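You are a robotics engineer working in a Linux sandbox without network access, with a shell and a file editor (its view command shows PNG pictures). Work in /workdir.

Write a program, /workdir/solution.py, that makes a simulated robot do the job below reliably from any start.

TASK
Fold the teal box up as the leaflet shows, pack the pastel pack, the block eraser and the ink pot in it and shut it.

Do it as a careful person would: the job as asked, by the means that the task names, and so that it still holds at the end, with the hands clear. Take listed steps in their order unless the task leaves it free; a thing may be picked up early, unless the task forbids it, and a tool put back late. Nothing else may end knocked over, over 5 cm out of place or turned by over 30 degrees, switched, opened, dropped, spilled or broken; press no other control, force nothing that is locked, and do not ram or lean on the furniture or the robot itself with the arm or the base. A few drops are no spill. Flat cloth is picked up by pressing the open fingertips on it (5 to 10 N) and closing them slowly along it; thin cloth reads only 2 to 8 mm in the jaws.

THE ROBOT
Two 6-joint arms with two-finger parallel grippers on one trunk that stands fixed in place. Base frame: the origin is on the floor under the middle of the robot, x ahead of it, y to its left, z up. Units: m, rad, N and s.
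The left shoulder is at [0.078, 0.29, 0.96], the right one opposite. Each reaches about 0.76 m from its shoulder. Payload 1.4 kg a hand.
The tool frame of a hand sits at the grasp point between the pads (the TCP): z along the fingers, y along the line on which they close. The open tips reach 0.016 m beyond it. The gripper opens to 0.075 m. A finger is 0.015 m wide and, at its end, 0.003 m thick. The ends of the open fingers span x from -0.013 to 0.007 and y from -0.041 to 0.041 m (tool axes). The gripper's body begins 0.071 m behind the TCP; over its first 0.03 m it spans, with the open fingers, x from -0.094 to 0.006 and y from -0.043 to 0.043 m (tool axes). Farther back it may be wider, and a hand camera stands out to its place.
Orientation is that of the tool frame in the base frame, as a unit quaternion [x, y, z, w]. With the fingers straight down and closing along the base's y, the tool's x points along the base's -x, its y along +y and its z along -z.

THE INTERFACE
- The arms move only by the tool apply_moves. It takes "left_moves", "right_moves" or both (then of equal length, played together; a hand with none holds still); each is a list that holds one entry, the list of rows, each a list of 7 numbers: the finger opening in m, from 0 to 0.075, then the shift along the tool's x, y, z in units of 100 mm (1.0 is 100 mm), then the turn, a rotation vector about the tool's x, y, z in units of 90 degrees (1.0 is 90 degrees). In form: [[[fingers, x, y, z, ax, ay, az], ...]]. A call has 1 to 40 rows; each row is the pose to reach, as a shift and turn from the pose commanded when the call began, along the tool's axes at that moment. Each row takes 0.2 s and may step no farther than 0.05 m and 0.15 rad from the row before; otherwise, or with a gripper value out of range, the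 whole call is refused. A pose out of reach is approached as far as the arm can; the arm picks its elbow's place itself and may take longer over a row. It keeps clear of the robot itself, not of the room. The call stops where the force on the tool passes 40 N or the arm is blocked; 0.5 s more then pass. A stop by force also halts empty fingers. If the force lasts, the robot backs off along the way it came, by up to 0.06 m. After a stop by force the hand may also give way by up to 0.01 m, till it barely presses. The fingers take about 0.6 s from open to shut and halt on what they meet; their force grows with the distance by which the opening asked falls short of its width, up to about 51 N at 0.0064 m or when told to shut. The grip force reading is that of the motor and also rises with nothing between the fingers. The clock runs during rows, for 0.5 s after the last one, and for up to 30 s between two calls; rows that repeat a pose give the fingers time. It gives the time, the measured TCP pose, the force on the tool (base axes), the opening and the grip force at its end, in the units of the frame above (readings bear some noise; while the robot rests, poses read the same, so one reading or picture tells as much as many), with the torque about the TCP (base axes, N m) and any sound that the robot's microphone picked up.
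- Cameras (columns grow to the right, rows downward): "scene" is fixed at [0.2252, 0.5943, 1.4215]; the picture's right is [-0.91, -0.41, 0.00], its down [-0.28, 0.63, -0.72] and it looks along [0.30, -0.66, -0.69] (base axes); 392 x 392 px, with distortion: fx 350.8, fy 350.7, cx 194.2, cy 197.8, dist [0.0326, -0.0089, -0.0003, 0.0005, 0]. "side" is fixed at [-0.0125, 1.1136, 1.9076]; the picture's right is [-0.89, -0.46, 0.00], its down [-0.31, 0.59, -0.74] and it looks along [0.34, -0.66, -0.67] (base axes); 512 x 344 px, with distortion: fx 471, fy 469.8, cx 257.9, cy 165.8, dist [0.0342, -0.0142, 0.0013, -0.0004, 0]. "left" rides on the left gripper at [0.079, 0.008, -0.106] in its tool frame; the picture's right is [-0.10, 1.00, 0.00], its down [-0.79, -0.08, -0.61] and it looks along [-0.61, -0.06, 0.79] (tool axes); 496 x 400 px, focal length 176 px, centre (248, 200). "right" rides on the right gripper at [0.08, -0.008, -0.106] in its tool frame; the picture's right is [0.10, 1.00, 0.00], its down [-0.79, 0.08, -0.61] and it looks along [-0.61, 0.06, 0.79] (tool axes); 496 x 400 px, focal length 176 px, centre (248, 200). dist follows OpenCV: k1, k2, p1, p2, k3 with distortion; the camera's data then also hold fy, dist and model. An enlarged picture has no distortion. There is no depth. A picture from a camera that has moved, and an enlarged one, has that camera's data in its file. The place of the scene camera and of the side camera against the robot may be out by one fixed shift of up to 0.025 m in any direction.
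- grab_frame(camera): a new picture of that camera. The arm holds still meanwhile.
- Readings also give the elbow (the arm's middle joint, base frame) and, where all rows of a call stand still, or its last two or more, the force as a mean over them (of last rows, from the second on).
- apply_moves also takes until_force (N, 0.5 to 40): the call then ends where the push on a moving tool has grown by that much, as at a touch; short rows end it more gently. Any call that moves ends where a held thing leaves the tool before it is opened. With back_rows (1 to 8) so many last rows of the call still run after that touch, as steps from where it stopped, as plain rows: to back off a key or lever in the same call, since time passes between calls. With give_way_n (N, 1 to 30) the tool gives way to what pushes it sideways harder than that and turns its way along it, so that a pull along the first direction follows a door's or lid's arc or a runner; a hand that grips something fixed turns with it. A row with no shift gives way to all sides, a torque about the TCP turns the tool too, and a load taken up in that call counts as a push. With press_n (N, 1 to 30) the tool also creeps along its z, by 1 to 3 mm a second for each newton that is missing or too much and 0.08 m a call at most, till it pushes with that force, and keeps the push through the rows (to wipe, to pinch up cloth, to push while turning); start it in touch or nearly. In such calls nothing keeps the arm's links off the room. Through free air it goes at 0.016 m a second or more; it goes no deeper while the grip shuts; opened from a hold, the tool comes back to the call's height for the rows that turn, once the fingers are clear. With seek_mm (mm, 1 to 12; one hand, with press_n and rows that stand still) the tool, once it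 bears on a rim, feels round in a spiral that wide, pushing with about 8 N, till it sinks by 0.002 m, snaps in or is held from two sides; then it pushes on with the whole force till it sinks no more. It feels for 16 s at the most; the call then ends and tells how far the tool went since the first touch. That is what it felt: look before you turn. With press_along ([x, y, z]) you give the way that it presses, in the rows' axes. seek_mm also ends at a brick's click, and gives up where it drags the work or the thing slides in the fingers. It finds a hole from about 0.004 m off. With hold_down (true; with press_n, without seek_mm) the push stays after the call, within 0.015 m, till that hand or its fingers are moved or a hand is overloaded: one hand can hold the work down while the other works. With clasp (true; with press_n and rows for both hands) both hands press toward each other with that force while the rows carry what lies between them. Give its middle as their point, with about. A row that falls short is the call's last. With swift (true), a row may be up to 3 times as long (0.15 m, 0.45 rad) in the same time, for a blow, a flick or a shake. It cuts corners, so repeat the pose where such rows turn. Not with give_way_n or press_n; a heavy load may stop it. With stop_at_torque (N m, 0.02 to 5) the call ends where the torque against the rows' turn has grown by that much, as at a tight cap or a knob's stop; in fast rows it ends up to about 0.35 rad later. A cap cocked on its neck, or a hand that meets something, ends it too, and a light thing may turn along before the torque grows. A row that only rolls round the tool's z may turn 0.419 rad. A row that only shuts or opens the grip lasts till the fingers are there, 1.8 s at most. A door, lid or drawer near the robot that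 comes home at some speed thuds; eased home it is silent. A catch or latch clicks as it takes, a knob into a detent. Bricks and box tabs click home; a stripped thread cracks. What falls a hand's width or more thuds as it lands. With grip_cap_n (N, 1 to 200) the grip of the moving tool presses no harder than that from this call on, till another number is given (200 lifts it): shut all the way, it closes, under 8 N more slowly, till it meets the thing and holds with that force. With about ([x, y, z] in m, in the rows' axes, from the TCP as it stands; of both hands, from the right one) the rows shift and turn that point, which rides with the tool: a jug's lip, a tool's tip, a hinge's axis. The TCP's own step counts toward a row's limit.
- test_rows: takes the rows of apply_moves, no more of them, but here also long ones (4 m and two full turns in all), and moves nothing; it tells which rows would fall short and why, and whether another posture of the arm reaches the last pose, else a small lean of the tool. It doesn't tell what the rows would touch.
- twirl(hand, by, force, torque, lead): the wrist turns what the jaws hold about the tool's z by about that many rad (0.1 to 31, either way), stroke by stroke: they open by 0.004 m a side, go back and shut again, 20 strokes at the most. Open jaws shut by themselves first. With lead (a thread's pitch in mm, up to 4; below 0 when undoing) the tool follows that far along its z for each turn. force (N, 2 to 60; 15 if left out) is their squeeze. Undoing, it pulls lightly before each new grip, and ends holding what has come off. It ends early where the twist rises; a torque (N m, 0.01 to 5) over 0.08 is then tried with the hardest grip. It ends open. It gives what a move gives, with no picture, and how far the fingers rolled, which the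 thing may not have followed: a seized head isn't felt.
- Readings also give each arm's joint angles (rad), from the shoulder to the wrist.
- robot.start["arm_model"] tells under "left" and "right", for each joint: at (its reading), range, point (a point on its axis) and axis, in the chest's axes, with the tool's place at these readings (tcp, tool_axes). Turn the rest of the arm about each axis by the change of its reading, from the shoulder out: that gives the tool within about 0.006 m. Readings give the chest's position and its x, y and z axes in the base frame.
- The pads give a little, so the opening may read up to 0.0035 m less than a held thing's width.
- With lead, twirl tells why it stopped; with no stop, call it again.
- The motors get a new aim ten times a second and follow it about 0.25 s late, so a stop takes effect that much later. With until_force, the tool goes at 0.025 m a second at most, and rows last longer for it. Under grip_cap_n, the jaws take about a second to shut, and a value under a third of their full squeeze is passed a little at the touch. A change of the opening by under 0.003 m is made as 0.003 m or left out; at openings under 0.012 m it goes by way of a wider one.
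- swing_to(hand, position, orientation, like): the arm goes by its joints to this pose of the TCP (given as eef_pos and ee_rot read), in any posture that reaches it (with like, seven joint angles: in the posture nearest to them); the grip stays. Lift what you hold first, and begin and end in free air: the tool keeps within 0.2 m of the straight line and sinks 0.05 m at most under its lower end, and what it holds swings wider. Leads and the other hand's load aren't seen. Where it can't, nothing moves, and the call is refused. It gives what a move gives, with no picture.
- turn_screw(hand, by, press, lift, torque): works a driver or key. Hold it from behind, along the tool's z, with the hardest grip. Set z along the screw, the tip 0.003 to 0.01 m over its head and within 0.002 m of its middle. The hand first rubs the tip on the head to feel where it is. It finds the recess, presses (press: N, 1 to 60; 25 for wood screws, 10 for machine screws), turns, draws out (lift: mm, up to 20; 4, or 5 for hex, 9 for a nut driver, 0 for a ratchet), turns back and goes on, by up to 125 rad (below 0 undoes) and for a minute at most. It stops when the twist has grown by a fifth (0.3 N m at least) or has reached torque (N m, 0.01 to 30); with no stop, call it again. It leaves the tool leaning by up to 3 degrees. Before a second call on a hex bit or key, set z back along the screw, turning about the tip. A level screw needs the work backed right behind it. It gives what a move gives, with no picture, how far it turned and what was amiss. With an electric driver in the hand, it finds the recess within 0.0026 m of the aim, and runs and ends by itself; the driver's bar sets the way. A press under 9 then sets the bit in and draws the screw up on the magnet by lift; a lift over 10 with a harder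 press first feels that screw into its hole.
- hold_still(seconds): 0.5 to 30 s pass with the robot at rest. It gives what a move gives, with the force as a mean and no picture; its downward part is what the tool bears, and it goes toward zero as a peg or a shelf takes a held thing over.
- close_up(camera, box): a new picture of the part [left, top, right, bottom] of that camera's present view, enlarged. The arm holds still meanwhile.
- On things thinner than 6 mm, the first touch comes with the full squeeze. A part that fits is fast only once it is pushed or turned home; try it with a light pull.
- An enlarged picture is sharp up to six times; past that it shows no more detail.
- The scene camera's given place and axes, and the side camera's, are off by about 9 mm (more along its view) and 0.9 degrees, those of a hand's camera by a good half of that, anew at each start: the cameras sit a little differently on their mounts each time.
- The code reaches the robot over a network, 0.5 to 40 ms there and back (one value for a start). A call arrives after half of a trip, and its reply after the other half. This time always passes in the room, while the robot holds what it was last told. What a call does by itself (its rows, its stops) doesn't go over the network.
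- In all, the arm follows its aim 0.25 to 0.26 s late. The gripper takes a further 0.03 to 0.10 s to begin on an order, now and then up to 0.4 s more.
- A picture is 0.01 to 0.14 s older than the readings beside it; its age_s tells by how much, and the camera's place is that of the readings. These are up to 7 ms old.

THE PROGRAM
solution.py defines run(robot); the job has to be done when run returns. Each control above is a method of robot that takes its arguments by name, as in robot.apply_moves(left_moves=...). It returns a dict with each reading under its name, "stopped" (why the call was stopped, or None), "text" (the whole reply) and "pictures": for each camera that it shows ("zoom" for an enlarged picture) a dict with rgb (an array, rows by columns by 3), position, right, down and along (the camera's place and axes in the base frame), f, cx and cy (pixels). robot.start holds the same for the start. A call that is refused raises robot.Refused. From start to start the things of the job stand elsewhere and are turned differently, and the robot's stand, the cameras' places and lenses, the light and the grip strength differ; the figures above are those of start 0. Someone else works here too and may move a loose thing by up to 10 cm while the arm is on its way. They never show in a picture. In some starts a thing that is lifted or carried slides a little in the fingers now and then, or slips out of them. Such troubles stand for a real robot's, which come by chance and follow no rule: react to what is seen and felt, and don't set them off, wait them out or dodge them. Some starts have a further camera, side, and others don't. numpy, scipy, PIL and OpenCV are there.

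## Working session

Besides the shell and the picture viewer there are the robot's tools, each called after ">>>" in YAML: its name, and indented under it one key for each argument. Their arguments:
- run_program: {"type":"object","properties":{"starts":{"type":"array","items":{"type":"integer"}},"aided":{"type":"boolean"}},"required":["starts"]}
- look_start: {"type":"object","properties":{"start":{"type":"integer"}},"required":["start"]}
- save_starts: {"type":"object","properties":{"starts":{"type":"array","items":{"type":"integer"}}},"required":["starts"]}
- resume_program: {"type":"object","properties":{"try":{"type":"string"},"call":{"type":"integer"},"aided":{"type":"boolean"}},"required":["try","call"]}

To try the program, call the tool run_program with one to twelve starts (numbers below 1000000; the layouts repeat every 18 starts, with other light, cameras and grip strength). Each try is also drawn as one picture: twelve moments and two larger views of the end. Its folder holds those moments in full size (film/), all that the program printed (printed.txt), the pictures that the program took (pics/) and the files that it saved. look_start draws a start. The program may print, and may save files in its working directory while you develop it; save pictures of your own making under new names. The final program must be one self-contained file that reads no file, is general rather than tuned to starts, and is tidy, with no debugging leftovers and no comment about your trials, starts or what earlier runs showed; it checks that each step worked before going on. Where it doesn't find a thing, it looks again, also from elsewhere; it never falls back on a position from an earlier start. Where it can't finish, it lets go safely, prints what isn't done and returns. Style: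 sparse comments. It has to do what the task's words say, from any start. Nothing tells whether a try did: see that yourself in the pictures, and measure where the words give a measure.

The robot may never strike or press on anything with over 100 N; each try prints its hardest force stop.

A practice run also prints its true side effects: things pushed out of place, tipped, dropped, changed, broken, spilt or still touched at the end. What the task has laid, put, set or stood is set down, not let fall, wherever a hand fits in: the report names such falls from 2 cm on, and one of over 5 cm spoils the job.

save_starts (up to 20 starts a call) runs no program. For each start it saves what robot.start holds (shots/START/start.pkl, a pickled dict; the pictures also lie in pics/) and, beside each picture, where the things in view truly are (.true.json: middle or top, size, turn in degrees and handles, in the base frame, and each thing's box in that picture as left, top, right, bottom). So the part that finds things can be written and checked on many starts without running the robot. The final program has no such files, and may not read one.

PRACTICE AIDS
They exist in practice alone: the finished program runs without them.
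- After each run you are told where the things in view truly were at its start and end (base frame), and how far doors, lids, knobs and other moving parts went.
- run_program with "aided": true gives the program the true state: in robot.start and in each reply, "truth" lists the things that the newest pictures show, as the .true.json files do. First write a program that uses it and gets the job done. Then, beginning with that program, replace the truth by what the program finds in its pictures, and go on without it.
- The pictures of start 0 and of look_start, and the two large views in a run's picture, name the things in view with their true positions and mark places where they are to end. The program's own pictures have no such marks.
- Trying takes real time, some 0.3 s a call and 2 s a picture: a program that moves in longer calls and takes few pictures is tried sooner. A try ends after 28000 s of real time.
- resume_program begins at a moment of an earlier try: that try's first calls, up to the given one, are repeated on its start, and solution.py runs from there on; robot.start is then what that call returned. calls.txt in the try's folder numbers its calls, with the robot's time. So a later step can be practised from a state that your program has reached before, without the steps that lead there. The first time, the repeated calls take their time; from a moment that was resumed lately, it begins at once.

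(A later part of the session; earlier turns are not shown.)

```bash
cd /workdir && sed -n 1,420p src/e_job.py
```

```text
# ---------------------------------------------------------------- the job

ROLL = ['front', 'top', 'inner']
LOCKED = ROLL + [side + part for side in SIDES.values() for part in ('side', 'front ear')]
# The lid's fold at which its flap hangs clear above the front wall.
AJAR = 64
# The middle of the crease, the panel's width, and how far to bend it so that it stays about upright.
PANELS = dict(side=(0, 0.1015, 0.0435, 131), wing=(0.162, 0.097, 0.0345, 155))
# Where the left hand's outer finger goes while it works on the left side.
BESIDE = lattice((-0.06, 0.06), [0.14], [0])


def outward(step, low, high):
    return sorted(range(low, high + 1, step), key=abs)


def aloof(places, points):
    """How far, seen from above, each place is from the nearest point."""
    return KDTree(points[:, :2]).query(places[..., :2])[0]


def reared(degrees):
    """Tips the flat blank about its front edge."""
    R, edge = turn(V, -degrees), -0.157 * U
    return frame(R, edge - R @ edge)


class Hinge:
    """Places round a crease, by angle from the flat panel and radius."""

    def __init__(self, pivot, axis, out):
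        self.pivot, self.axis, self.out = pivot, axis, out

    def radial(self, angle):
        return turn(self.axis, angle) @ self.out

    def at(self, angle, radius):
        return self.pivot + radius * self.radial(angle)

    def polar(self, p):
        arm = p - self.pivot
        return wrap(bearing(arm @ self.out, arm @ self.radial(90)) - 90) + 90, norm(np.cross(arm, self.axis))


class Job(Cell):

    def begin(self):
        """Finds the fingertips, the blank and what lies round it; looks from other places if need be."""
        self.anchor(self.hands[-1], self.hands[-1].parked())
        for hand in self.hands.values():
            self.calibrate(hand)
        for x, y in (0.3, 0.15), (0.35, 0.17), (0.3, 0.24), (0.4, 0.14):
            for hand in self.hands.values():
                self.anchor(hand, hand.overhead(x, hand.side * y))
            views = {hand: self.picture(hand.name) for hand in self.hands.values()}
            if any(self.search(hand, view) for hand, view in views.items()):
                break
        else:
            raise Trouble('the blank was not found')
        fit = self.fit(self.hands[-1], views[self.hands[-1]])
        if fit['share'] > 0.5:
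            self.accept(fit)
        self.chart(views)
        for hand, thing in itertools.product(views, self.things):
            self.spot(hand, views[hand], thing)
        for hand in views:
            self.anchor(hand, hand.parked())

    def let_go(self):
        """Sets down what a hand holds and takes both hands away."""
        hands = sorted(self.hands.values(), key=lambda hand: norm(hand.push))
        for hand in hands:
            with suppress(Trouble):
                if hand.adrift:
                    self.anchor(hand, hand.q)
                elif norm(hand.at - hand.goal[0]) > 0.015:
                    hand.go(dict(EASE, q=hand.q))
        for hand in hands:
            if hand.grip is not None and hand.opening > 0.024:
                with suppress(Trouble):
                    hand.go(*hand.toward(hand.goal[0] * [1, 1, 0] + 0.004 * UP, 0.006), until_force=12)
            if norm(hand.aim - hand.parked()) > 0.3:
                self.withdraw(hand, hand.opening + 0.01, 0.03)
                hand.park()

    def survey(self):
        """Finds the box anew from high above."""
        self.let_go()
        for name in self.leeway.keys() - self.unsure.keys():
            self.expect(name, self.angle(name), max(0, self.angle(name) - 25), self.angle(name) + 10)
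        for s, x, y in (1, 0.3, 0.15), (-1, 0.32, -0.05), (1, 0.4, 0.2):
            hand = self.hands[s]
            hand.go(dict(q=hand.overhead(x, y), gap=0.075))
            found = self.search(hand, self.picture(hand.name))
            hand.park()
            if found:
                return
        raise Trouble('the box was not found')

    def achieve(self, what, done, step, tries=10):
        """Repeats a step until the box shows that it worked."""
        self.setbacks, lost = 0, False
        for self.attempt in range(tries + 1):
            try:
                if lost:
                    self.survey()
                lost = False
                if done():
                    return
                if self.attempt < tries:
                    step()
            except (Trouble, ValueError) as trouble:
                print(f'Setback while trying to {what}: {trouble}.')
                say('!! %s: %s' % (what, trouble))  #D
                self.setbacks, lost = self.setbacks + 1, True
        raise Trouble('could not ' + what)

    def angle(self, name):
        return self.angles.get(name, 0)

    @property
    def ahead(self):
        """1 where the lid points away from the robot, else -1."""
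        return 1 if np.cos(self.state[3]) > 0 else -1

    @property
    def middle(self):
        """Where along a side to work: at its middle, unless that is too near the robot."""
        return self.ahead * np.clip(0.31 - self.state[0], 0, 0.035)

    def facing(self, pitch=0, yaw=0):
        """Fingers down and square to the box, then rolled by yaw and tipped away from the robot by pitch."""
        return turn(V, -pitch * self.ahead) @ turn(UP, yaw + 90 * (1 - self.ahead)) @ DOWN

    def hold(self, hand, spot, away, push, yaw=0, pitches=outward(5, -15, 45)):
        """Presses the box down at a spot with shut fingertips, leaning out of the other hand's way."""
        if norm(hand.push - push) < 1 and norm(hand.at - spot) < 0.015:
            return
        self.hands[-hand.side].park()
        hand.finger = 0
        options = (turn(np.cross(UP, away), 22) @ self.facing(pitch, yaw) for pitch in pitches)
        R = first(R for R in options if hand.reaches([(spot + 0.025 * UP, R), (spot, R)], margin=0.2))
        hand.go(*hand.route(spot + 0.025 * UP, R, 0))
        hand.settle(0.003)
        self.look(hand)
        hand.go(dict(p=spot, R=R, pace=0.012), dict(push=push * UP), dict(push=push))
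        say('hold', hand)  #D
        if norm(hand.at - spot) > 0.02:
            raise Trouble('the box gave way under the hand')

    def pry(self, hand, hinge, thrust):
        """Bears on a flat panel's edge and lifts it by friction, a few degrees at a time."""
        (angle, edge), force = hinge.polar(hand.at), 3
        to = angle
        for _ in range(12):
            to, before, e = max(to, angle + 11), angle, hinge.radial(angle + 3)
            hand.go(dict(p=hinge.at(to, edge), push=force * np.cross(hinge.axis, e) - thrust * e, rows=3))
            angle, radius = hinge.polar(hand.at)
            D.trace.append('%.0f/%.0f/%.0f' % (angle, (radius - edge) * 1e3, D.ang.get(D.name, 0)))  #D
            if abs(radius - edge) > 0.005 or angle > 42:
                return
            force += 1.2 * (angle < before + 4)

    def sweep(self, hand, hinge, radius, course, force):
        """Leads a fingertip round a hinge through these angles, against a panel's face."""
        for to in course:
            for _ in range(4):
                bias, start = hand.catch_up(), hinge.polar(hand.goal[0])[0]
                hand.go(*(dict(p=hinge.at(a, radius), bias=bias, push=force * np.cross(hinge.axis, hinge.radial(a)))
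                          for a in np.linspace(start, to, int(abs(to - start) / 4) + 2)[1:]))
                if hinge.polar(hand.at)[0] > to - (2 if to == course[-1] else 7):
                    break

    def fold_up(self, s, part):
        """Lifts a flat side or wing by its edge; once it stands off the table, gets under it and bends it well over."""
        name, out = SIDES[s] + part, s * V
        worker, holder = self.hands[s * self.ahead], self.hands[-s * self.ahead]
        (u, v, width, last), now = PANELS[part], self.angle(name)
        u = u or self.middle
        hinge, radius = Hinge(vec(u, s * v, HALF), s * U, out), width - 0.0105
        thrust = 11.5 if now >= 7 else 15.5 + self.attempt % 4
        if part == 'wing' and name in self.deepest and now > 60:
            last = min(self.deepest[name] + 3 + max(0, 90 - now), last + 13)
        self.hold(holder, vec(u, -s * 0.045, 2 * HALF), -out, (thrust - 6.5) * out - 21 * UP)
        worker.finger = worker.side
        places = [hinge.at(*place) for place in ((0, 0.06), (45, 0.085), (150, 0.035), (90, 0.06))]
        options = (turn(hinge.axis, -10 if now < 7 else -20) @ self.facing(pitch, worker.side * np.clip(pitch, -5, 5))
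                   for pitch in outward(3, -15, 48))
        R = first(R for R in options if worker.reaches([(p, R) for p in places], 0.04, 0.2))
        log('lift', name, 'pitch %.0f' % np.degrees(np.arcsin(R[0, 2])))  #D
        if now < 7:
            edge = hinge.at(0, width) - HALF * UP
            worker.go(*worker.route(edge + 0.01 * out + 0.02 * UP, R, 0.04, worker.side))
            worker.settle()
            self.look(worker)
            self.expect(name, 12, 0, 110)
            worker.go(dict(p=edge + 0.008 * out, R=R, pace=0.01), dict(push=-5 * UP, rows=2),
                      dict(p=edge - 0.004 * out, pace=0.004), dict(push=-5 * UP - thrust * out, rows=3),
                      dict(push=-thrust * out))
            say('edge', worker); D.name, D.trace = name, []  #D
            self.pry(worker, hinge, thrust)
            log('pry', *D.trace)  #D
            worker.go(dict(push=ZERO), dict(EASE, p=edge + 0.007 * out + 0.055 * UP, pace=0.01))
        else:
            start = max(0, now - 35)
            self.expect(name, 0.6 * last, 0, 115)
            worker.go(*worker.route(hinge.at(0, width + 0.016) + 0.04 * UP, R, 0.04, worker.side),
                      dict(p=hinge.at(start, width + 0.013), push=-2 * UP * (start == 0), pace=0.015),
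                      dict(p=hinge.at(start, radius + 0.003), pace=0.006), dict(push=-2.5 * out))
            self.sweep(worker, hinge, radius, [a for a in (35, 75, 110, last - 6, last) if a > start + 15], 2.5)
            say('over', worker)  #D
            self.deepest[name] = last
            self.call('hold_still', seconds=12)
            worker.go(EASE, dict(p=hinge.at(70, 0.06), pace=0.01))
        self.look(holder)
        if now >= 7 and abs(self.angle(name) - 0.6 * last) > 7:
            self.expect(name, 0.6 * last, 0, 115)
            self.look(worker)

    def grasp(self, name, spot, along, flip, tilt, angles):
        """The pose of fingertips that reach along a panel to a spot on it, one on each face."""
        T = self.blank.frames({**self.angles, **angles})[name]
        y, z = flip * T[:3, 2], T[:3, :3] @ along
        return apply(T, spot), np.c_[np.cross(y, z), y, z] @ turn(V, tilt)

    def straddle(self, hand, pose, gap, depth=0.035):
        """Brings the open fingers over a panel's edge. pose() gives their place from the newest estimate."""
        hand.go(*hand.route(*backed(pose(), depth), gap))
        hand.settle()
        self.look(hand)
        hand.go(*trail([backed(pose(), depth), pose()], pace=0.012))
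        hand.settle()

    def withdraw(self, hand, gap=0.025, depth=0.04):
        hand.go(*hand.release(gap), *hand.toward(backed(hand.goal, depth)[0], 0.015), grip_cap_n=200)

    def seize(self, hand, name, spot, course=lambda p, R: (), angles=None):
        """Grips a side at a spot, in such a way that the hand can go on along a course."""
        def pose(flip, tilt):
            return self.grasp(name, spot, -np.sign(spot[1]) * V, flip, tilt, angles or {})

        self.hands[-hand.side].park()
        hand.finger = 0
        way = first((flip, tilt) for tilt in outward(6, -36, 30) for flip in SIDES if hand.reaches(
            [backed(pose(flip, tilt)), pose(flip, tilt), *course(*pose(flip, tilt))], margin=0.11))
        self.straddle(hand, lambda: pose(*way), 0.04)
        hand.go(dict(gap=0.003, grip=0, rows=5))
        if hand.opening < 0.001:
            raise Trouble(f'the {name} was missed')

    def carry(self, hand, s, u, places, angles=None):
        """Slides the box by a side through places: x, y, yaw, and how far it rears up on its front edge."""
        def course(p, R):
            for x, y, yaw, rear in places:
                there = self.box(vec(x, y, self.state[2] + 0.002, np.radians(yaw)))
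                T = np.linalg.inv(self.box()) @ there @ reared(rear)
                yield apply(T, p), T[:3, :3] @ R

        name = SIDES[s] + 'side'
        self.seize(hand, name, vec(u, s * 0.127, 0), course, angles)
        p, R, _ = hand.place(hand.q, 0)
        hand.go(*trail(course(p, R), pace=0.015))
        hand.settle()
        say('carried', hand)  #D
        T = self.box() @ frame(*hand.place(hand.q, 0)[1::-1]) @ np.linalg.inv(frame(R, p))
        self.state[[0, 1, 3]] = *T[:2, 3], np.radians(bearing(*T[:2, 0]))
        self.unsettle(0.005, 2)
        if name in self.leeway:
            self.expect(name, self.angle(name), 55, 100)
        self.withdraw(hand)
        self.look(hand)

    def finger_room(self, s, part):
        u, v, width, _ = PANELS[part]
        return lattice(u + self.ahead * vec(-0.01, 0.015, 0.04), [s * (v + width + 0.022)], [0])

    def choose_place(self, x, y, yaw, front, wanted=None, rear=0):
        """A place near this one where the box and the wanted points have room, and how much worse its present one is.
        The table has to bear the box from front on."""
        cloud = apply(reared(rear), self.blank.cloud(self.angles)[::5])
        cloud = cloud[cloud[:, 2] < 0.06]

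        def cost(place):
            T = self.mapped(vec(*place[:2], self.state[2], np.radians(place[2])))
            lack = max(0, 0.012 - self.room(apply(T, cloud)).min()) + max(0, self.edge - T[0, 3] - front)
            lack += 0 if wanted is None else max(0, 0.012 - self.room(apply(T, wanted), 0.025).min())
            lack += 0.3 * max(0, 0.04 - self.clearance(apply(T, cloud)).min())
            return abs(place - vec(x, y, yaw)) @ vec(1, 0.3, 0.0025) + 4 * (place[1] - y) ** 2 + 3 * lack

        depths = np.maximum(x + np.arange(-5, 10) / 100, min(x, 0.322))
        best = min(lattice(depths, np.arange(2, 20) / 100, yaw + vec(0, -6, 6)), key=cost)
        return best, cost(vec(*self.state[:2], yaw + wrap(np.degrees(self.state[3]) - yaw))) - cost(best)

    def berth(self, x, y, front, wanted=None, yaw=None):
        """Slides the box by a side to where the next step goes well."""
        x, yaw = x + (0, 0.008, -0.01)[self.setbacks % 3], yaw or 87 * (1 - self.ahead)
        for _ in range(2):
            place, gain = self.choose_place(x, y, yaw, front, wanted)
            if gain < (0.012 if self.setbacks else 0.02):
                return
            log('berth', mm(place[:2]), place[2], 'gain %.3f' % gain)  #D
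            s = self.ahead if self.angle(SIDES[self.ahead] + 'side') > 60 else -self.ahead
            self.carry(self.hands[s * self.ahead], s, self.middle, [(*place, 0)])

    def turn_round(self):
        """Rears the box up on its front edge and swings the lid away from the robot, over the things to be packed."""
        self.berth(0.41, 0.11, -0.03, yaw=207)
        start, last = np.degrees(self.state[3]) % 360, self.choose_place(0.34, 0.11, 360, -0.03, BESIDE)[0]
        yaws = range(345, int(start) + 10, -15)
        swing = [(*self.choose_place(x, 0.11, yaw, -0.03, rear=13)[0], 13)
                 for x, yaw in zip(np.interp(yaws, (225, 265, 320), (0.405, 0.36, last[0])), yaws)]
        log('swing', *(mm(p[:2]) + '/%d' % p[2] for p in swing[::-1]), mm(last[:2]))  #D
        places = [(*self.state[:2], start, 5), *swing[::-1], (*last, 11), (*last, 0)]
        self.carry(self.hands[1], 1, 0.04, places, {'left side': 97})

    def skims(self, poses):
        """Whether a hand's body would pass low over one of the big things round the box."""
        points = np.vstack([p + (HULL - TIP * UP) @ R.T for p, R in poses])
        return ((points[:, 2] < 0.06) & (self.clearance(apply(self.mapped(), points)) < 0.015)).any()

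    def fold_ear(self, s, e):
        """One stroke: takes an ear loosely between the fingers and rolls it in."""
        side, name = SIDES[s] + 'side', SIDES[s] + ('front ear' if e < 0 else 'back ear')
        worker, now = self.hands[s * self.ahead], self.angle(name)
        self.hold(self.hands[-s * self.ahead], vec(-0.01, -s * 0.045, 2 * HALF), -s * V, -20 * UP)
        worker.finger = 0

        def pose(angle, slope, flip, tilt):
            depth = 0.126 - 0.004 * (angle - now) / 150
            spot = vec(e * (0.09 if flip * s * e < 0 else 0.097), s * depth, 0)
            return self.grasp(name, spot, -s * V, flip, tilt, {side: slope, name: angle})

        def start(course, way):
            return pose(now, self.angles[side], *way[1:])[0], pose(course[0], *way)[1]

        def plans():
            for last, tilt in itertools.product((150, 125, 100, 75, 55), (0, -12, 12, -24, 24)):
                for lead, flip in itertools.product((0, 20, 40), SIDES):
                    course, way = np.linspace(now + lead, last, 7), (80, flip, tilt)
                    poses = [backed(start(course, way)), start(course, way)] + [pose(a, *way) for a in course]
                    useful = last >= min(now * 1.8 + 15, 150)
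                    if useful and (self.setbacks or not self.skims(poses)) and worker.reaches(poses, margin=0.14):
                        yield course, way

        course, way = first(plans())
        log('plan', name, ints(course[[0, -1]]), way)  #D
        self.straddle(worker, lambda: start(course, way), 0.036)
        self.expect(name, 0.57 * course[-1], 0, 120)
        self.expect(side, 79, 60, 95)
        self.unsettle(0.003, 2)
        worker.go(*trail([pose(course[0], *way)], gap=0.0045, rows=5),
                  *trail((pose(a, *way) for a in course[1:]), pace=0.008))
        say('rolled', worker)  #D
        self.call('hold_still', seconds=8 if course[-1] > 140 else 1)
        back = np.linspace(course[-1], max(course[0], self.angles[name]), 4)[1:]
        worker.go(*trail((pose(a, *way) for a in back), pace=0.01))
        self.withdraw(worker, 0.02)
        self.look(worker)

    def rock(self):
        """Breaks the front crease: tips the box by a side so that the table bends it."""
        hinge = -0.064 * U

        def pose(s, tilt, angle=0, slide=0):
            p, R = self.grasp(SIDES[s] + 'side', vec(-0.012, s * 0.121, 0), -s * V, -s, tilt, {})
            tip = turn(V, -angle)
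            return hinge + tip @ (p - hinge) + (slide * U + 0.003 * UP) * angle / 60, tip @ R

        def plans():
            for last, s, slide, tilt in itertools.product((62, 54, 46), (-1, 1), (0.03, 0.06, 0.09, 0.12), (8, 0)):
                hand, course = self.hands[s], np.linspace(0, last, 6)
                hand.finger = 0
                if hand.reaches([backed(pose(s, tilt))] + [pose(s, tilt, a, slide) for a in course], margin=0.14):
                    yield hand, (s, tilt), course, slide

        self.let_go()
        hand, way, course, slide = first(plans())
        log('plan rock', way, course[-1], slide)  #D
        self.straddle(hand, lambda: pose(*way), 0.03)
        hand.go(dict(gap=0.003, grip=0, rows=3))
        stops = trail((pose(*way, a, slide) for a in course), pace=0.01)
        self.expect('front', 0.45 * course[-1], 0, 60)
        self.unsettle(0.005, 2)
        hand.go(*stops[1:])
        say('rocked', hand)  #D
        self.call('hold_still', seconds=5)
        hand.go(*stops[-2::-1])
        self.withdraw(hand)
        self.look(hand)

    def clamp(self):
        """Holds the box by its right side, which then stands upright as a stop for the front wall."""
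        hand, push = self.hands[-1], 2.5 * V - 15 * UP

        def pose(tilt):
            return self.grasp('right side', vec(0.012, -0.121, 0), V, 1, tilt, {'right side': 90})

        if norm(hand.push - push) > 1:
            self.hands[1].park()
            hand.finger = 0
            tilt = first(t for t in (0, -10, -20) if hand.reaches([backed(pose(t)), pose(t)], margin=0.14))
            self.straddle(hand, lambda: pose(tilt), 0.045)
            hand.go(dict(gap=0.003, grip=0, rows=4), dict(push=push))
            self.angles['right side'], self.leeway['right side'] = 90, 6
            self.unsettle(0.003, 1)
            say('clamp', hand)  #D
            if norm(hand.at - hand.goal[0]) > 0.012 or hand.opening < 0.001:
                raise Trouble('the side was missed')

    def shove(self, hand, points, force, slack=0.004, **more):
        """Leads the working point along a path against a force, and leans harder while it trails."""
        path = np.array([hand.goal[0], *points])
        ways = np.diff(path, axis=0) / (norm(np.diff(path, axis=0))[:, None] + 1e-9)
        bias = hand.catch_up(gain=0.5)
        hand.go(*(dict(p=p, push=force * way, bias=bias, pace=0.008, **more) for p, way in zip(points, ways)))
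        for _ in range(3):
            say('  shove', hand) if D.verbose else 0  #D
            if (path[-1] - hand.at) @ ways[-1] < slack:
                return True
            if norm(path[-1] - hand.at) > 0.022:
```

```bash
cd /workdir && sed -n 420,977p src/e_job.py
```

```text
            if norm(path[-1] - hand.at) > 0.022:
                raise Trouble('the hand is held back')
            hand.go(dict(bias=hand.catch_up(), push=hand.push + ways[-1]))
        return (path[-1] - hand.at) @ ways[-1] < 2 * slack

    def rim(self, **angles):
        """Where a finger bears on the inner wall's outer face."""
        return apply(self.blank.frames({**self.angles, **angles})['inner'], vec(-0.146, 0.06, -HALF))

    def front_axes(self, lean):
        return turn(V, lean) @ turn(U, -16) @ self.facing(0, -90)

    def push_front(self, finger, gap):
        """Gets one finger of the left hand before the slanting front wall and pushes it upright."""
        hand, blade = self.hands[1], 0.004 * (finger > 0)
        self.clamp()
        out, hand.finger = turn(V, max(0, sum(map(self.angle, ROLL)) - 90)) @ -U, finger
        options = itertools.product((0.018, 0.012, 0.006), map(self.front_axes, range(0, 37, 4)))
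        R = first(R for ahead, R in options if hand.reaches([(self.rim() + ahead * out, R)], gap))
        log('plan front', '%.0f' % np.degrees(np.arcsin(R[0, 2])))  #D
        hand.go(*hand.route(self.rim() + 0.018 * out + 0.03 * UP, R, gap, finger))
        hand.settle()
        self.look(hand)
        path = [self.rim(front=a) + blade * out for a in np.linspace(self.angle('front'), 90, 6)]
        self.expect('front', 50, 0, 95)
        hand.go(dict(p=path[0] + 0.016 * out, R=R, pace=0.012), dict(p=path[0] + 0.006 * out, pace=0.006))
        self.shove(hand, path[1:3], 2.5)
        self.shove(hand, path[3:], 2.5, R=self.front_axes(0))

    def raise_front(self):
        hand = self.hands[1]
        self.push_front(-1, 0.06)
        self.call('hold_still', seconds=4)
        hand.go(dict(EASE, p=self.rim(front=55), pace=0.01), dict(p=self.rim(front=55) + 0.03 * UP, pace=0.01))
        self.look(hand)

    def gather_front(self):
        """Rights a half rolled front wall that has sprung back, with the near finger; the far one ends above it."""
        def face(angle, off=0):
            return apply(self.blank.frames({'front': angle})['front'], vec(-0.09, 0.06, -HALF - off))

        hand, R = self.hands[1], self.front_axes(-28)
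        self.clamp()
        hand.go(*hand.route(face(self.angle('front'), 0.035) + 0.04 * UP, R, 0.075, -1))
        hand.settle()
        self.look(hand)
        now = self.angle('front')
        self.expect('front', 50, 0, 95)
        hand.go(dict(p=face(now, 0.022) + 0.01 * UP, R=R, pace=0.012), dict(p=face(now, 0.006), pace=0.006))
        self.shove(hand, [face(angle) for angle in np.linspace(now, 88, 4)[1:]], 3.5)
        hand.go(dict(gap=0.04, rows=5))
        say('gathered', hand)  #D
        hand.finger = 1

    def roll_front(self):
        """Rolls the inner wall over the ears with the far finger and pinches it shut, low down so that it slides."""
        hand = self.hands[1]
        if self.angle('top') + self.angle('inner') > 80:
            self.gather_front()
            stages = [(90, 22, 7, 0.04)]
        else:
            self.push_front(1, 0)
            stages = [(15, 10, 6, 0), (45, 8, 5, 0.04), (80, 8, 4, 0.065), (90, 22, 8, 0.06)]
            stages = [stage for stage in stages if sum(stage[:2]) > self.angle('top') + self.angle('inner')]
        self.expect('top', 50, 0, 60)
        self.expect('inner', 55, 0, 68)
        for top, inner, force, gap in stages + [(90, 45, 7, 0.036)]:
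            self.shove(hand, [self.rim(front=90, top=top, inner=inner) - 0.003 * U], force, gap=gap)
            say('roll %d %d' % (top, inner), hand) if D.verbose else 0  #D
        if hand.at[2] > 0.034:
            raise Trouble('the inner wall does not go down')
        hand.go(dict(EASE, p=vec(-0.041, 0.06, 0.012), R=self.front_axes(0), gap=0.028, pace=0.004, push=-2 * UP))
        for _ in range(3):
            say('low', hand)  #D
            hand.go(dict(EASE, p=vec(-0.047, 0.06, 0.007), gap=0.02, grip=None, pace=0.004),
                    dict(p=vec(-0.056, 0.06, 0.008), gap=0.0094, grip=0, rows=4), dict(rows=4))
            say('pinch', hand)  #D
            if hand.opening < 0.0115:
                break
        self.lock_front(hand, self.hands[-1])

    def lock_front(self, hand, other):
        """One hand keeps the fold shut, the other presses its tabs into the floor."""
        clicks, pitch = self.clicks, np.interp(self.state[0], (0.32, 0.365), (-14, 0))
        hand.go(dict(push=-3 * UP, rows=4), grip_cap_n=8)
        self.withdraw(other, 0.02, 0.045)
        for u in -0.061, -0.065, -0.057, -0.071:
            spot = vec(u, -0.07, 0.048)
            over = dict(p=spot + 0.02 * UP, R=turn(U, 18) @ self.facing(pitch), gap=0, pace=0.02)
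            other.go(over)
            self.peek(other, dict(dict.fromkeys(LOCKED, 89), top=72, inner=108))
            other.go(over)
            other.settle(0.002)
            other.go(dict(p=spot, pace=0.005))
            for force in 6, 20:
                if other.at[2] > 0.035:
                    other.go(dict(push=-force * UP), dict(rows=2))
            say('press', other, hand)  #D
            if other.at[2] > 0.032:
                hand.go(dict(gap=0.014, grip=None, rows=4), dict(gap=0.0094, grip=0, rows=5), grip_cap_n=200)
                say('again', other, hand)  #D
            other.go(EASE, dict(p=spot + 0.025 * UP))
            if self.clicks >= clicks + 2:
                break
        hand.finger = 0
        other.park()
        self.unsettle(0.004, 2)
        self.withdraw(hand, 0.07, 0.09)
        if self.clicks > clicks:
            self.locked()
        self.expect('front', self.angle('front'), 35, 93)
        self.look(hand)
        if self.angle('front') > 83:
            self.locked()

    def locked(self):
        for name in LOCKED:
            self.angles[name] = 89.3
            self.leeway.pop(name, None)
            self.unsure.pop(name, None)

    def fold_front(self):
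        if self.angle('front') < 20:
            self.berth(0.38, 0.11, -0.145, BESIDE)
            self.rock()
            return
        if self.hands[-1].grip is None:
            self.berth(0.385, 0.11, -0.075, BESIDE)
        if sum(map(self.angle, ROLL)) < 42:
            self.raise_front()
        else:
            self.roll_front()

    def pin_down(self):
        self.hold(self.hands[-1], vec(-0.012, -0.058, 2 * HALF), -V, -20 * UP, 90, (17, 25, 10))

    def raise_back(self):
        """Lifts the lid by its left wing, held so lightly that it turns between the fingers."""
        hand, course = self.hands[1], np.linspace(self.angle('back'), 94, 8)

        def pose(angle, pitch):
            T = self.blank.frames({**self.angles, 'back': angle, 'left wing': 90})['left wing']
            return apply(T, vec(0.165, 0.113, 0)), self.facing(pitch)

        def poses(start, end):
            return [pose(*step) for step in zip(course, np.linspace(start, end, 8))]

        self.pin_down()
        hand.finger = 0
        way = first(way for way in itertools.product((5, 15, 25), (56, 50, 44, 38, 32))
                    if hand.reaches([backed(poses(*way)[0])] + poses(*way), margin=0.14))
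        log('plan back', way)  #D
        self.straddle(hand, lambda: poses(*way)[0], 0.036)
        hand.go(dict(gap=0.003, grip=0, rows=6), grip_cap_n=10)
        self.expect('back', 45, 0, 65)
        self.expect('left wing', 92, 75, 110)
        self.unsettle(0.005, 2)
        stops = trail(poses(*way), pace=0.012)
        hand.go(*(dict(stop, push=2 * turn(V, -angle) @ UP) for stop, angle in zip(stops[1:], course[1:])))
        say('raised', hand)  #D
        self.call('hold_still', seconds=12)
        hand.go(*(dict(stop, push=ZERO) for stop, angle in zip(stops[::-1], course[::-1]) if angle > 50))
        self.withdraw(hand, 0.036)
        self.look(hand)

    def fold_flap(self):
        """Takes the flap between the fingers and rolls it in while the lid sinks and the box slides back."""
        hand, now, last = self.hands[1], self.angle('flap'), 120

        def pose(tilt, back, lid, flap, slide=0):
            depth = 0.233 + 0.006 * np.clip((flap - 90) / 60, 0, 1)
            p, R = self.grasp('flap', vec(depth, 0.015, 0), -U, -1, tilt, dict(back=back, lid=lid, flap=flap))
            return p + slide * U, R

        def start(tilt, lead):
            back, lid = self.angle('back'), self.angle('lid')
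            return pose(tilt, back, lid, self.angle('flap'))[0], pose(tilt, back, lid, now + lead)[1]

        def course(lead, slide):
            return np.linspace((self.angle('back'), self.angle('lid'), now + lead, 0), (12, 0, last, slide), 8)

        def plans():
            for margin, lead, tilt in itertools.product((0.25, 0.12), range(0, 56, 4), (-12, -25)):
                poses = [backed(start(tilt, lead)), start(tilt, lead)]
                if hand.reaches(poses, margin=margin):
                    for slide in 0, 0.03, 0.06:
                        if hand.reaches(poses + [pose(tilt, *a) for a in course(lead, slide)], margin=0.12):
                            yield tilt, lead, slide

        self.hands[-1].park()
        hand.finger = 0
        tilt, lead, slide = first(plans())
        log('plan flap', tilt, lead, last, slide)  #D
        self.straddle(hand, lambda: start(tilt, lead), 0.065)
        poses = [pose(tilt, *a) for a in course(lead, slide)]
        self.expect('back', 30, 0, 70)
        self.expect('lid', 8, 0, 40)
        self.expect('flap', 0.52 * last, 0, 110)
        say('straddled', hand)  #D
        hand.go(dict(gap=0.004, rows=8, push=-2 * UP))
        say('forked', hand)  #D
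        for part in poses[:3], poses[3:6], poses[6:]:
            hand.go(*trail(part, pace=0.01))
            say('rolled', hand)  #D
        self.call('hold_still', seconds=12)
        springing = np.linspace((12, 0, last), (30, 0, 0.52 * last), 4)
        hand.go(*trail((pose(tilt, *a, slide) for a in springing), pace=0.012))
        self.withdraw(hand, 0.03, 0.06)
        self.state[:3] = apply(self.box(), slide * U)
        self.unsettle(0.015, 3)
        self.look(hand)

    def glance(self, hand, thing):
        """Looks for a thing, and at the box and the other things too where they show."""
        view, _ = self.peek(hand)
        thing.forget()
        for other in self.things:
            self.spot(hand, view, other, 0.42 if other is thing else 0.72)
        return thing.pose is not None

    def find(self, thing):
        for s, x, y in (-1, 0.33, -0.12), (-1, 0.42, -0.18), (-1, 0.3, 0.07), (1, 0.3, 0.15), (1, 0.42, 0.22):
            hand = self.hands[s]
            self.hands[-s].park()
            hand.go(*hand.leave(), dict(q=hand.overhead(x, y), gap=0.075))
            if self.glance(hand, thing):
                return
        raise Trouble(f'the {thing.name} was not found')

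    def hindrances(self, thing):
        points = np.vstack([self.blank.cloud(self.angles), self.blank.surface(self.angles)] + [
            other.top(self.lies(other)) for other in self.things if other is not thing and other.pose is not None])
        return points[points[:, 2] > 0.008]

    def drops(self, thing, points, grip):
        """The roomiest places in the box near a thing's own, with the hand's yaw and the room left to the fingers."""
        (pitch, start, width), slot, drops = grip, thing.slot[:3, 3], []
        waiting = [other for other in self.things if other is not thing and not other.packed]
        kept = np.vstack([UP + U] + [other.top(other.slot) for other in waiting])
        places = lattice(np.linspace(-0.027, 0.037, 9), np.linspace(-0.063, 0.063, 19), [0.005])
        places = places[aloof(places, points) > thing.size[0] / 2 + 0.005]
        for place, end in itertools.product(sorted(places, key=lambda p: norm(p - slot))[:45], range(-30, 140, 15)):
            T = frame(turn(UP, end - start) @ self.lies(thing)[:3, :3], place)
            gap = thing.gap(T, points).min()
            if gap > 0.005 and thing.fits(T):
                room = spare(points, (place, turn(UP, end) @ self.facing(pitch)), width + 0.01)
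                merit = min(gap, 0.012) + min(room, 0.006) + 0.6 * min(thing.gap(T, kept).min(), 0.01)
                drops.append((merit - 0.3 * norm(place - slot) - 2e-5 * abs(end - 75), place, end, room))
        return [drop[1:] for drop in sorted(drops, key=lambda drop: -drop[0])[:60]]

    def carries(self, hand, thing):
        """Ways to lift a thing into the box: the hand's poses and the width gripped."""
        T, points = self.lies(thing), self.hindrances(thing)
        here = T[:3, 3] + 0.002 * UP
        grips = [(pitch, wrap(bearing(*T[:2, 0]) + 90 * k - 45) + 45, thing.size[1 - k % 2])
                 for pitch in outward(4, -28, 40) for k in range(4)
                 if thing.size[1 - k % 2] < 0.06 and not thing.tilted]
        grips.sort(key=lambda g: abs(g[0]) + 0.1 * abs(g[1] - 45) + 600 * g[2])
        for need, (pitch, start, width) in itertools.product((0.005, 0, -0.003), grips):
            pick = here, turn(UP, start) @ self.facing(pitch)
            cramped = spare(points, pick, width + 0.018) < max(need, 0)
            if cramped or not hand.reaches([raised(pick, 0.06), pick], margin=0.14):
                continue
            for there, end, room in self.drops(thing, points, (pitch, start, width)):
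                corner = vec(there[0], here[1], here[2])
                stations = (here, start), ((here + corner) / 2, (start + end) / 2), (corner, end), (there, end)
                over = [(p + 0.055 * UP, turn(UP, a) @ self.facing(pitch)) for p, a in stations]
                poses = [pick, *over, (there, over[-1][1])]
                if room > need and hand.solve(*over[-1], margin=0.14) is not None and min(
                        spare(points, pose, width + 0.01) for pose in over) > need and hand.reaches(poses, margin=0.14):
                    log('  drop', mm([room]))  #D
                    yield poses, width

    def fetches(self, hand, thing):
        """Ways to slide a thing to a handier place: gripped if it is tall, else under the shut fingertips."""
        here, points, back = self.lies(thing)[:3, 3], self.hindrances(thing), np.linalg.inv(self.mapped())
        shoulder, tall = apply(back, hand.chain.point[0]), int(thing.size[2] > 0.025)
        handy = np.arange(max(self.edge + 0.06, 0.3), 0.55, 0.015), np.arange(-0.3, 0.05, 0.015)
        places = apply(back, lattice(*handy, [0])) * [1, 1, 0]
        paths = np.linspace(here, places, 16)
        room = np.minimum(self.room(apply(self.mapped(), paths), but=thing), aloof(paths, points))
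        free = room.min(0) >= min(norm(thing.size[:2]) / 2, room[0, 0] - 0.003)
        merit = room[-1].clip(max=0.06) - 0.3 * abs(norm((places - shoulder)[:, :2]) - 0.4) - 0.1 * norm(places - here)
        heading, own = bearing(*(here - shoulder)[:2]), bearing(*self.lies(thing)[:2, 0])
        swings = sorted((0, -15, 15), key=lambda swing: tall * abs(wrap(heading + swing - own, 90)))
        ends = [places[i] for i in np.argsort(-merit) if free[i] and norm(places[i] - here) > 0.025][:40:4]
        holds = [(0.016, 0.008, thing.size[0]), (0.006, 0.016, thing.size[0])] * tall + [(0, thing.size[2], 0)]
        for (depth, height, width), end, pitch, swing in itertools.product(holds, ends, outward(3, -36, 63), swings):
            for roll in [0] if width else (-90, 90, 0):
                R = turn(UP, heading + swing) @ self.facing(pitch, roll)
                poses = [(p + R[:, 2] * [depth, depth, 0] + height * UP, R) for p in np.linspace(here, end, 17)]
                way = [raised(poses[0], 0.025), *poses[::8], raised(poses[-1], 0.025)]
                if hand.solve(*poses[0], margin=0.08) is not None and all(
                        spare(points, pose, 2 * width) > 0.006 for pose in poses) and hand.reaches(way, margin=0.08):
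                    yield poses[::8], width

    def nudges(self, hand, thing):
        """Ways to drag a thing that fell badly under the shut fingertips: over onto its face, or off the walls."""
        T, points = self.lies(thing), self.hindrances(thing)
        corners = apply(T, thing.corners)
        spot = corners[corners[:, 2] > corners[:, 2].max() - 0.002].mean(0)
        if thing.tilted:
            way = T[:3, 2] * [1, 1, 0] / norm(T[:2, 2])
            way = max(way, -way, key=lambda way: aloof(np.linspace(0.02 * way, 0.05 * way, 4) + spot, points).min())
            end = vec(*(spot + 0.045 * way)[:2], thing.size[2] + 0.008)
            strokes = [(spot + d * way - max(d, 0) / 2 * UP, spot + 0.024 * way - 0.006 * UP, end)
                       for d in (-0.003, 0.003, 0.009)]
        else:
            shifts = sorted(lattice(*[np.linspace(-0.03, 0.03, 11)] * 2, [0]), key=norm)[1:]
            strokes = [np.linspace(spot, spot + shift * (1 + 0.026 / norm(shift)), 3) + 2 * HALF * UP
                       for shift in shifts for there in [frame(np.eye(3), shift) @ T]
                       if thing.fits(there, -0.002) and thing.gap(there, points).min() > 0][:3]
        for stroke, pitch, yaw in itertools.product(strokes, outward(8, -24, 40), outward(30, -60, 120)):
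            poses = [(p, turn(UP, yaw) @ self.facing(pitch)) for p in stroke]
            if min(spare(points, pose, 0) for pose in poses) > 0.002 and hand.reaches([raised(poses[0], 0.04), *poses]):
                yield poses, 0

    def handlings(self, hand, thing):
        drags = self.nudges if thing.packed or thing.tilted else self.fetches
        return itertools.chain(self.carries(hand, thing), drags(hand, thing))

    def lower_in(self, hand, over, put):
        """Whether the box shows below and the held thing comes down on its floor."""
        if self.peek(hand)[1] < 0.45:
            return False
        hand.go(*trail([over]))
        hand.settle(0.002)
        hand.go(*trail([put], pace=0.008), dict(push=-2 * UP, rows=2))
        return hand.at[2] < put[0][2] + 0.0085

    def transfer(self, hand, thing, poses, width):
        def held():
            return width == 0 or -0.006 < hand.opening - width < 0.016

        pick, *way, put = poses
        fetching = len(way) == 1
        gap = 0 if width == 0 else 0.07 if fetching else min(width + 0.022, 0.075)
        top = apply(self.lies(thing), thing.corners)[:, 2].max()
        hand.go(*trail([raised(pick, top + 0.008 - pick[0][2])], gap=gap, pace=0.012))
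        hand.settle(0.002)
        hand.go(*trail([pick], pace=0.008), dict(push=-(4 if width == 0 else 1.5 * (not fetching)) * UP, rows=2))
        thing.forget()
        if width:
            hand.go(dict(gap=width, grip=0, rows=9), grip_cap_n=8)
        say('took', hand)  #D
        if fetching and held():
            hand.go(*trail([*way, put], pace=0.01))
        elif held():
            D.drop(hand, thing, way)  #D
            hand.go(dict(push=ZERO), *trail(way[:1], pace=0.015), *trail(way[1:], pace=0.025))
            say('over', hand)  #D
            if held() and not self.lower_in(hand, way[-1], put) and held():
                hand.go(dict(push=ZERO), *trail(way[::-1], pace=0.02), *trail([pick], pace=0.008))
                for other in self.things:
                    other.forget()
                raise Trouble(f'the {thing.name} found no place in the box')
        say('put', hand)  #D
        thing.upset = not held() if width else thing.upset
        p, gap = hand.goal[0], gap if fetching else max(width, hand.opening) + 0.012
        hand.go(dict(gap=gap, grip=None, rows=4), grip_cap_n=200)
        hand.go(EASE, *hand.toward(p + (0.025 if fetching else 0.055) * UP, 0.012))
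        hand.go(*hand.leave(), dict(gap=0.075))
        self.glance(hand, thing)

    def take(self, hand, thing):
        """Goes above a thing until a look from there bears the plan out, and then moves it."""
        other, poses = self.hands[-hand.side], None
        if thing.packed and not any(self.carries(hand, thing)):
            self.seize(other, SIDES[other.side] + 'side', vec(0, other.side * 0.127, 0))
        else:
            other.park()
        for looks in range(4):
            before, (poses, width) = poses, first(self.handlings(hand, thing))
            log('plan', thing.name, len(poses), mm([width]), *('%.0f/%.0f' % (bearing(*R[:2, 1]) - 90, np.degrees(np.arccos(-R[2, 2]))) for _, R in (poses[0], poses[-1])), mm(poses[-1][0][:2]))  #D
            p, R = poses[0]
            near = before and norm(p - before[0][0]) < 0.025 and norm(R[:, 2] - before[0][1][:, 2]) < 0.5
            if not near or norm(rotvec(R.T @ before[0][1])) > 0.5:
                hand.go(*hand.route(p + (hand.above(p, R, 0, None)[0] - p) * 0.4, R, 0.075))
            if near or looks == 3:
                return self.transfer(hand, thing, poses, width)
            hand.settle()
            if not self.glance(hand, thing) or thing.stowed:
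                return

    def pack(self):
        """Takes the next thing to a good place in the box, or at least nearer."""
        loose = [thing for thing in self.things if not thing.stowed]
        for hand in self.hands.values():
            hand.finger = 0
        for thing in loose:
            if thing.pose is None:
                return self.find(thing)
            if thing.packed and (self.attempt > 7 or not any(self.handlings(self.hands[-1], thing))):
                thing.stowed = True
                return
        beside = [thing.pose[1, 3] for thing in loose if not thing.packed and thing.pose[1, 3] < self.state[1]]
        y = max(beside + [-0.05]) + 0.15 + 0.03 * (self.setbacks % 3)
        self.berth(0.365, y, -0.047, lattice([0, 0.1], [-0.125], [0]))
        pairs = itertools.product((self.hands[-1], self.hands[1]), loose)
        self.take(*first(pair for pair in pairs if any(self.handlings(*pair))))

    def lid_pose(self, back, lid, least=0):
        """The shut fingers' edge on the lid's corner, so aslant that it keeps the box down; at last their tip on it."""
        T = self.blank.frames({'back': back, 'lid': lid})['lid']
        pitch = np.interp(back + lid, (50, 90, 130, 142, 159, 180), (least, 36, 48, 48, 25, 10))
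        R = turn(V, -pitch) @ turn(U, -np.interp(lid, (15, 40), (25, 38))) @ self.facing()
        down = R[:, 2] / norm(R[::2, 2])
        down = down if back + lid < 90 + pitch else down[1] * V - T[:3, 0]
        return apply(T, vec(0.2265, 0.013, -HALF)) + 0.028 * down - 0.006 * R[:, 0], R

    def lower_lid(self):
        """The left hand pulls the lid over until the flap hangs above the front wall; the right one stops the box."""
        hand, helper = self.hands[1], self.hands[-1]
        R, stop = turn(V, -27) @ turn(U, 38) @ self.facing(0, 90), vec(-0.071, -0.028, 0.033)

        def pose(total, least=0):
            return self.lid_pose(min(90, total - lid), max(lid, total - 90), least)

        def ways():
            for least in range(0, 36, 3):
                poses = [pose(total, least) for total in np.linspace(back + lid, max(90, back + lid), 8)]
                behind = poses[0][0] - 0.028 * poses[0][1][:, 0], poses[0][1]
                if hand.reaches([backed(behind, 0.05), behind] + poses):
                    yield [backed(behind, 0.05), behind] + poses

        hand.finger = 0
        self.let_go()
        back, lid = self.angle('back'), self.angle('lid')
        hand.go(*hand.route(*first(ways())[0], 0))
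        helper.go(*helper.route(stop + vec(-0.008, 0, 0.03), R, 0))
        self.look(helper)
        helper.go(dict(p=stop - 0.006 * U, R=R, pace=0.01), dict(p=stop))
        helper.settle(0.002)
        back, lid = self.angle('back'), self.angle('lid')
        stops = trail(first(ways()), pace=0.008)
        self.expect('back', 90, 25, 92)
        self.expect('lid', AJAR, 0, 98)
        hand.go(*stops[:2], dict(stops[2], pace=0.005, push=-U), *stops[3:])
        for p, R in (pose(total) for total in (102, 114, 126) if total > back + lid + 4):
            self.shove(hand, [p], 2, R=R)
            say('lid', hand, helper)  #D
        rest = [pose(total) for total in (138, 148, 153) if total > back + lid]
        hand.go(*trail(rest, pace=0.006, bias=np.zeros(6), push=-1.5 * UP))
        for _ in range(4):
            lack = 500 * (hand.at - self.lid_pose(90, AJAR)[0]) @ turn(V, 90 - AJAR)[:, 2]
            say('69 felt %.0f' % (AJAR - lack), hand, helper)  #D
            if abs(lack) < 3:
                return
            hand.go(dict(p=hand.goal[0] - 0.0016 * np.clip(lack, -8, 8) * UP))
        if abs(lack) > 7:
            raise Trouble('the lid does not come down')

    def cage(self, lid, pitch, gap, lift=0):
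        """A stop for the right hand: its far finger on the lid, the near one before the flap."""
        R = turn(V, -pitch) @ turn(U, 33) @ self.facing(0, 90)
        spot = apply(self.blank.frames({'back': 90, 'lid': lid})['lid'], vec(0.205, -0.055, -HALF))
        return dict(p=spot - 0.006 * R[:, 0] + lift * UP, R=R, gap=gap, pace=0.005)

    def tuck_flap(self):
        """The right hand takes the lid over and squeezes the flap in, against the left one behind the box."""
        hand, prop = self.hands[-1], self.hands[1]
        hand.finger, behind = -1, vec(0.0715, -0.04, 0.028)
        p = hand.goal[0]
        hand.go(dict(p=p - 0.01 * U), dict(p=p + vec(-0.015, -0.01, 0.095), pace=0.012),
                dict(self.cage(AJAR, 10, 0.06, 0.038), pace=0.01), self.cage(AJAR, 10, 0.06, 0.015))
        hand.settle(0.002)
        say('over', hand)  #D
        hand.go(dict(self.cage(AJAR, 10, 0.06), push=-1.2 * UP))
        p = prop.goal[0]
        prop.go(dict(EASE, p=p + 0.025 * UP, pace=0.008),
                dict(p=behind + vec(0.012, 0, 0.06), R=turn(U, -35) @ self.facing()),
                dict(p=behind + 0.012 * U, pace=0.015), dict(p=behind, pace=0.004))
        prop.settle(0.002)
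        for force in 4.5, 5.5:
            hand.go(dict(bias=hand.catch_up()))
            say('caged', hand, prop)  #D
            hand.go(dict(self.cage(AJAR, 12, 0.038), rows=4))
            self.play({hand: [dict(self.cage(AJAR, 36, 0.025), push=3 * U - 1.5 * UP, rows=8),
                              dict(push=force * U - 1.5 * UP, rows=4)],
                       prop: [dict(push=-3 * U), dict(push=-force * U)]})
            say('tucked', hand, prop)  #D
            hand.go(dict(self.cage(75, 36, 0.024), push=hand.push - UP, pace=0.004))
            say('in', hand, prop)  #D
            self.play({hand: [dict(self.cage(78, 12, 0.024), push=-3 * UP, rows=6)], prop: [EASE]})
            say('upright', hand, prop)  #D
            hand.go(dict(self.cage(90, 0, 0.027), push=-2 * UP, rows=3))
            say('press', hand, prop)  #D
            if hand.at[2] < 0.067:
                hand.go(dict(push=-4 * UP))
                break
            hand.go(dict(EASE, gap=0.06, rows=3), dict(self.cage(AJAR - 2, 10, 0.06), push=-UP))
        prop.go(dict(p=behind + 0.012 * U), dict(p=behind + vec(0.02, 0, 0.07)))
        prop.park()
        self.call('hold_still', seconds=4)
        say('held', hand)  #D
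        p = hand.goal[0]
        hand.go(dict(EASE, rows=3), dict(p=p + 0.02 * UP, pace=0.004), dict(p=p + vec(-0.02, 0, 0.12), pace=0.012))

    def closure(self):
        """180 when the lid is level."""
        return self.angle('back') + self.angle('lid')

    def shut(self):
        """Tucks the lid in, or presses it home where its flap already holds it."""
        if self.closure() > 166:
            self.hold(self.hands[-1], vec(-0.037, 0, 0.05), -V, -min(5 + self.attempt, 10) * UP)
            self.call('hold_still', seconds=4)
        else:
            self.berth(0.36, 0.1, -0.047)
            self.lower_lid()
            self.tuck_flap()
        self.hands[-1].park()
        self.expect('back', 87, 25, 92)
        self.expect('lid', 92, 0, 98)
        self.expect('flap', 87, 25, 92)
        self.unsettle(0.015, 6)
        hand = self.hands[1]
        hand.go(dict(q=hand.overhead(0.3, self.state[1] + 0.1), gap=0.075))
        self.look(hand)

    def fold_side(self, s):
        if self.angle(SIDES[-s] + 'side') > 60:
            self.berth(0.36 if self.ahead > 0 else 0.43, 0.11, -0.03, self.finger_room(s, 'side'))
        self.fold_up(s, 'side')

    def fold_wing(self, s):
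        self.berth(0.312, 0.09, 0.005, self.finger_room(s, 'wing'))
        self.fold_up(s, 'wing')

    def steps(self):
        """What is to be done, how to tell that it is, and a step toward it."""
        def past(name, least):
            return lambda: self.angle(name) > least

        def packed(count):
            return lambda: sum(thing.stowed for thing in self.things) >= count

        def berthed(step, *place):
            return lambda: (self.berth(*place), step())

        def cramped(s):
            room = self.room(apply(self.mapped(), self.finger_room(s, 'side')), 0.025).min()
            return max(0, 0.005 - room), -s * self.ahead

        for s in sorted(SIDES, key=cramped):
            yield f'fold up the {SIDES[s]}side', past(SIDES[s] + 'side', 66), partial(self.fold_side, s)
        yield 'turn the lid away', lambda: self.ahead > 0, self.turn_round
        for s, (e, ear) in itertools.product((-1, 1), ((1, 'back ear'), (-1, 'front ear'))):
            yield (f'fold in the {SIDES[s]}{ear}', past(SIDES[s] + ear, 76),
                   berthed(partial(self.fold_ear, s, e), 0.365, 0.11, -0.03, BESIDE))
        yield 'roll in the front wall', lambda: min(map(self.angle, ROLL)) > 83, self.fold_front
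        for s in SIDES:
            yield f'fold in the {SIDES[s]}wing', past(SIDES[s] + 'wing', 87.5), partial(self.fold_wing, s)
        yield 'raise the back wall', past('back', 28), berthed(self.raise_back, 0.32, 0.1, -0.05)
        yield 'fold in the flap', past('flap', 48), berthed(self.fold_flap, 0.318, 0.1, 0)
        for count in 1, 2, 3:
            yield 'pack the things', packed(count), self.pack
        yield 'shut the lid', lambda: self.closure() > 176, self.shut
```

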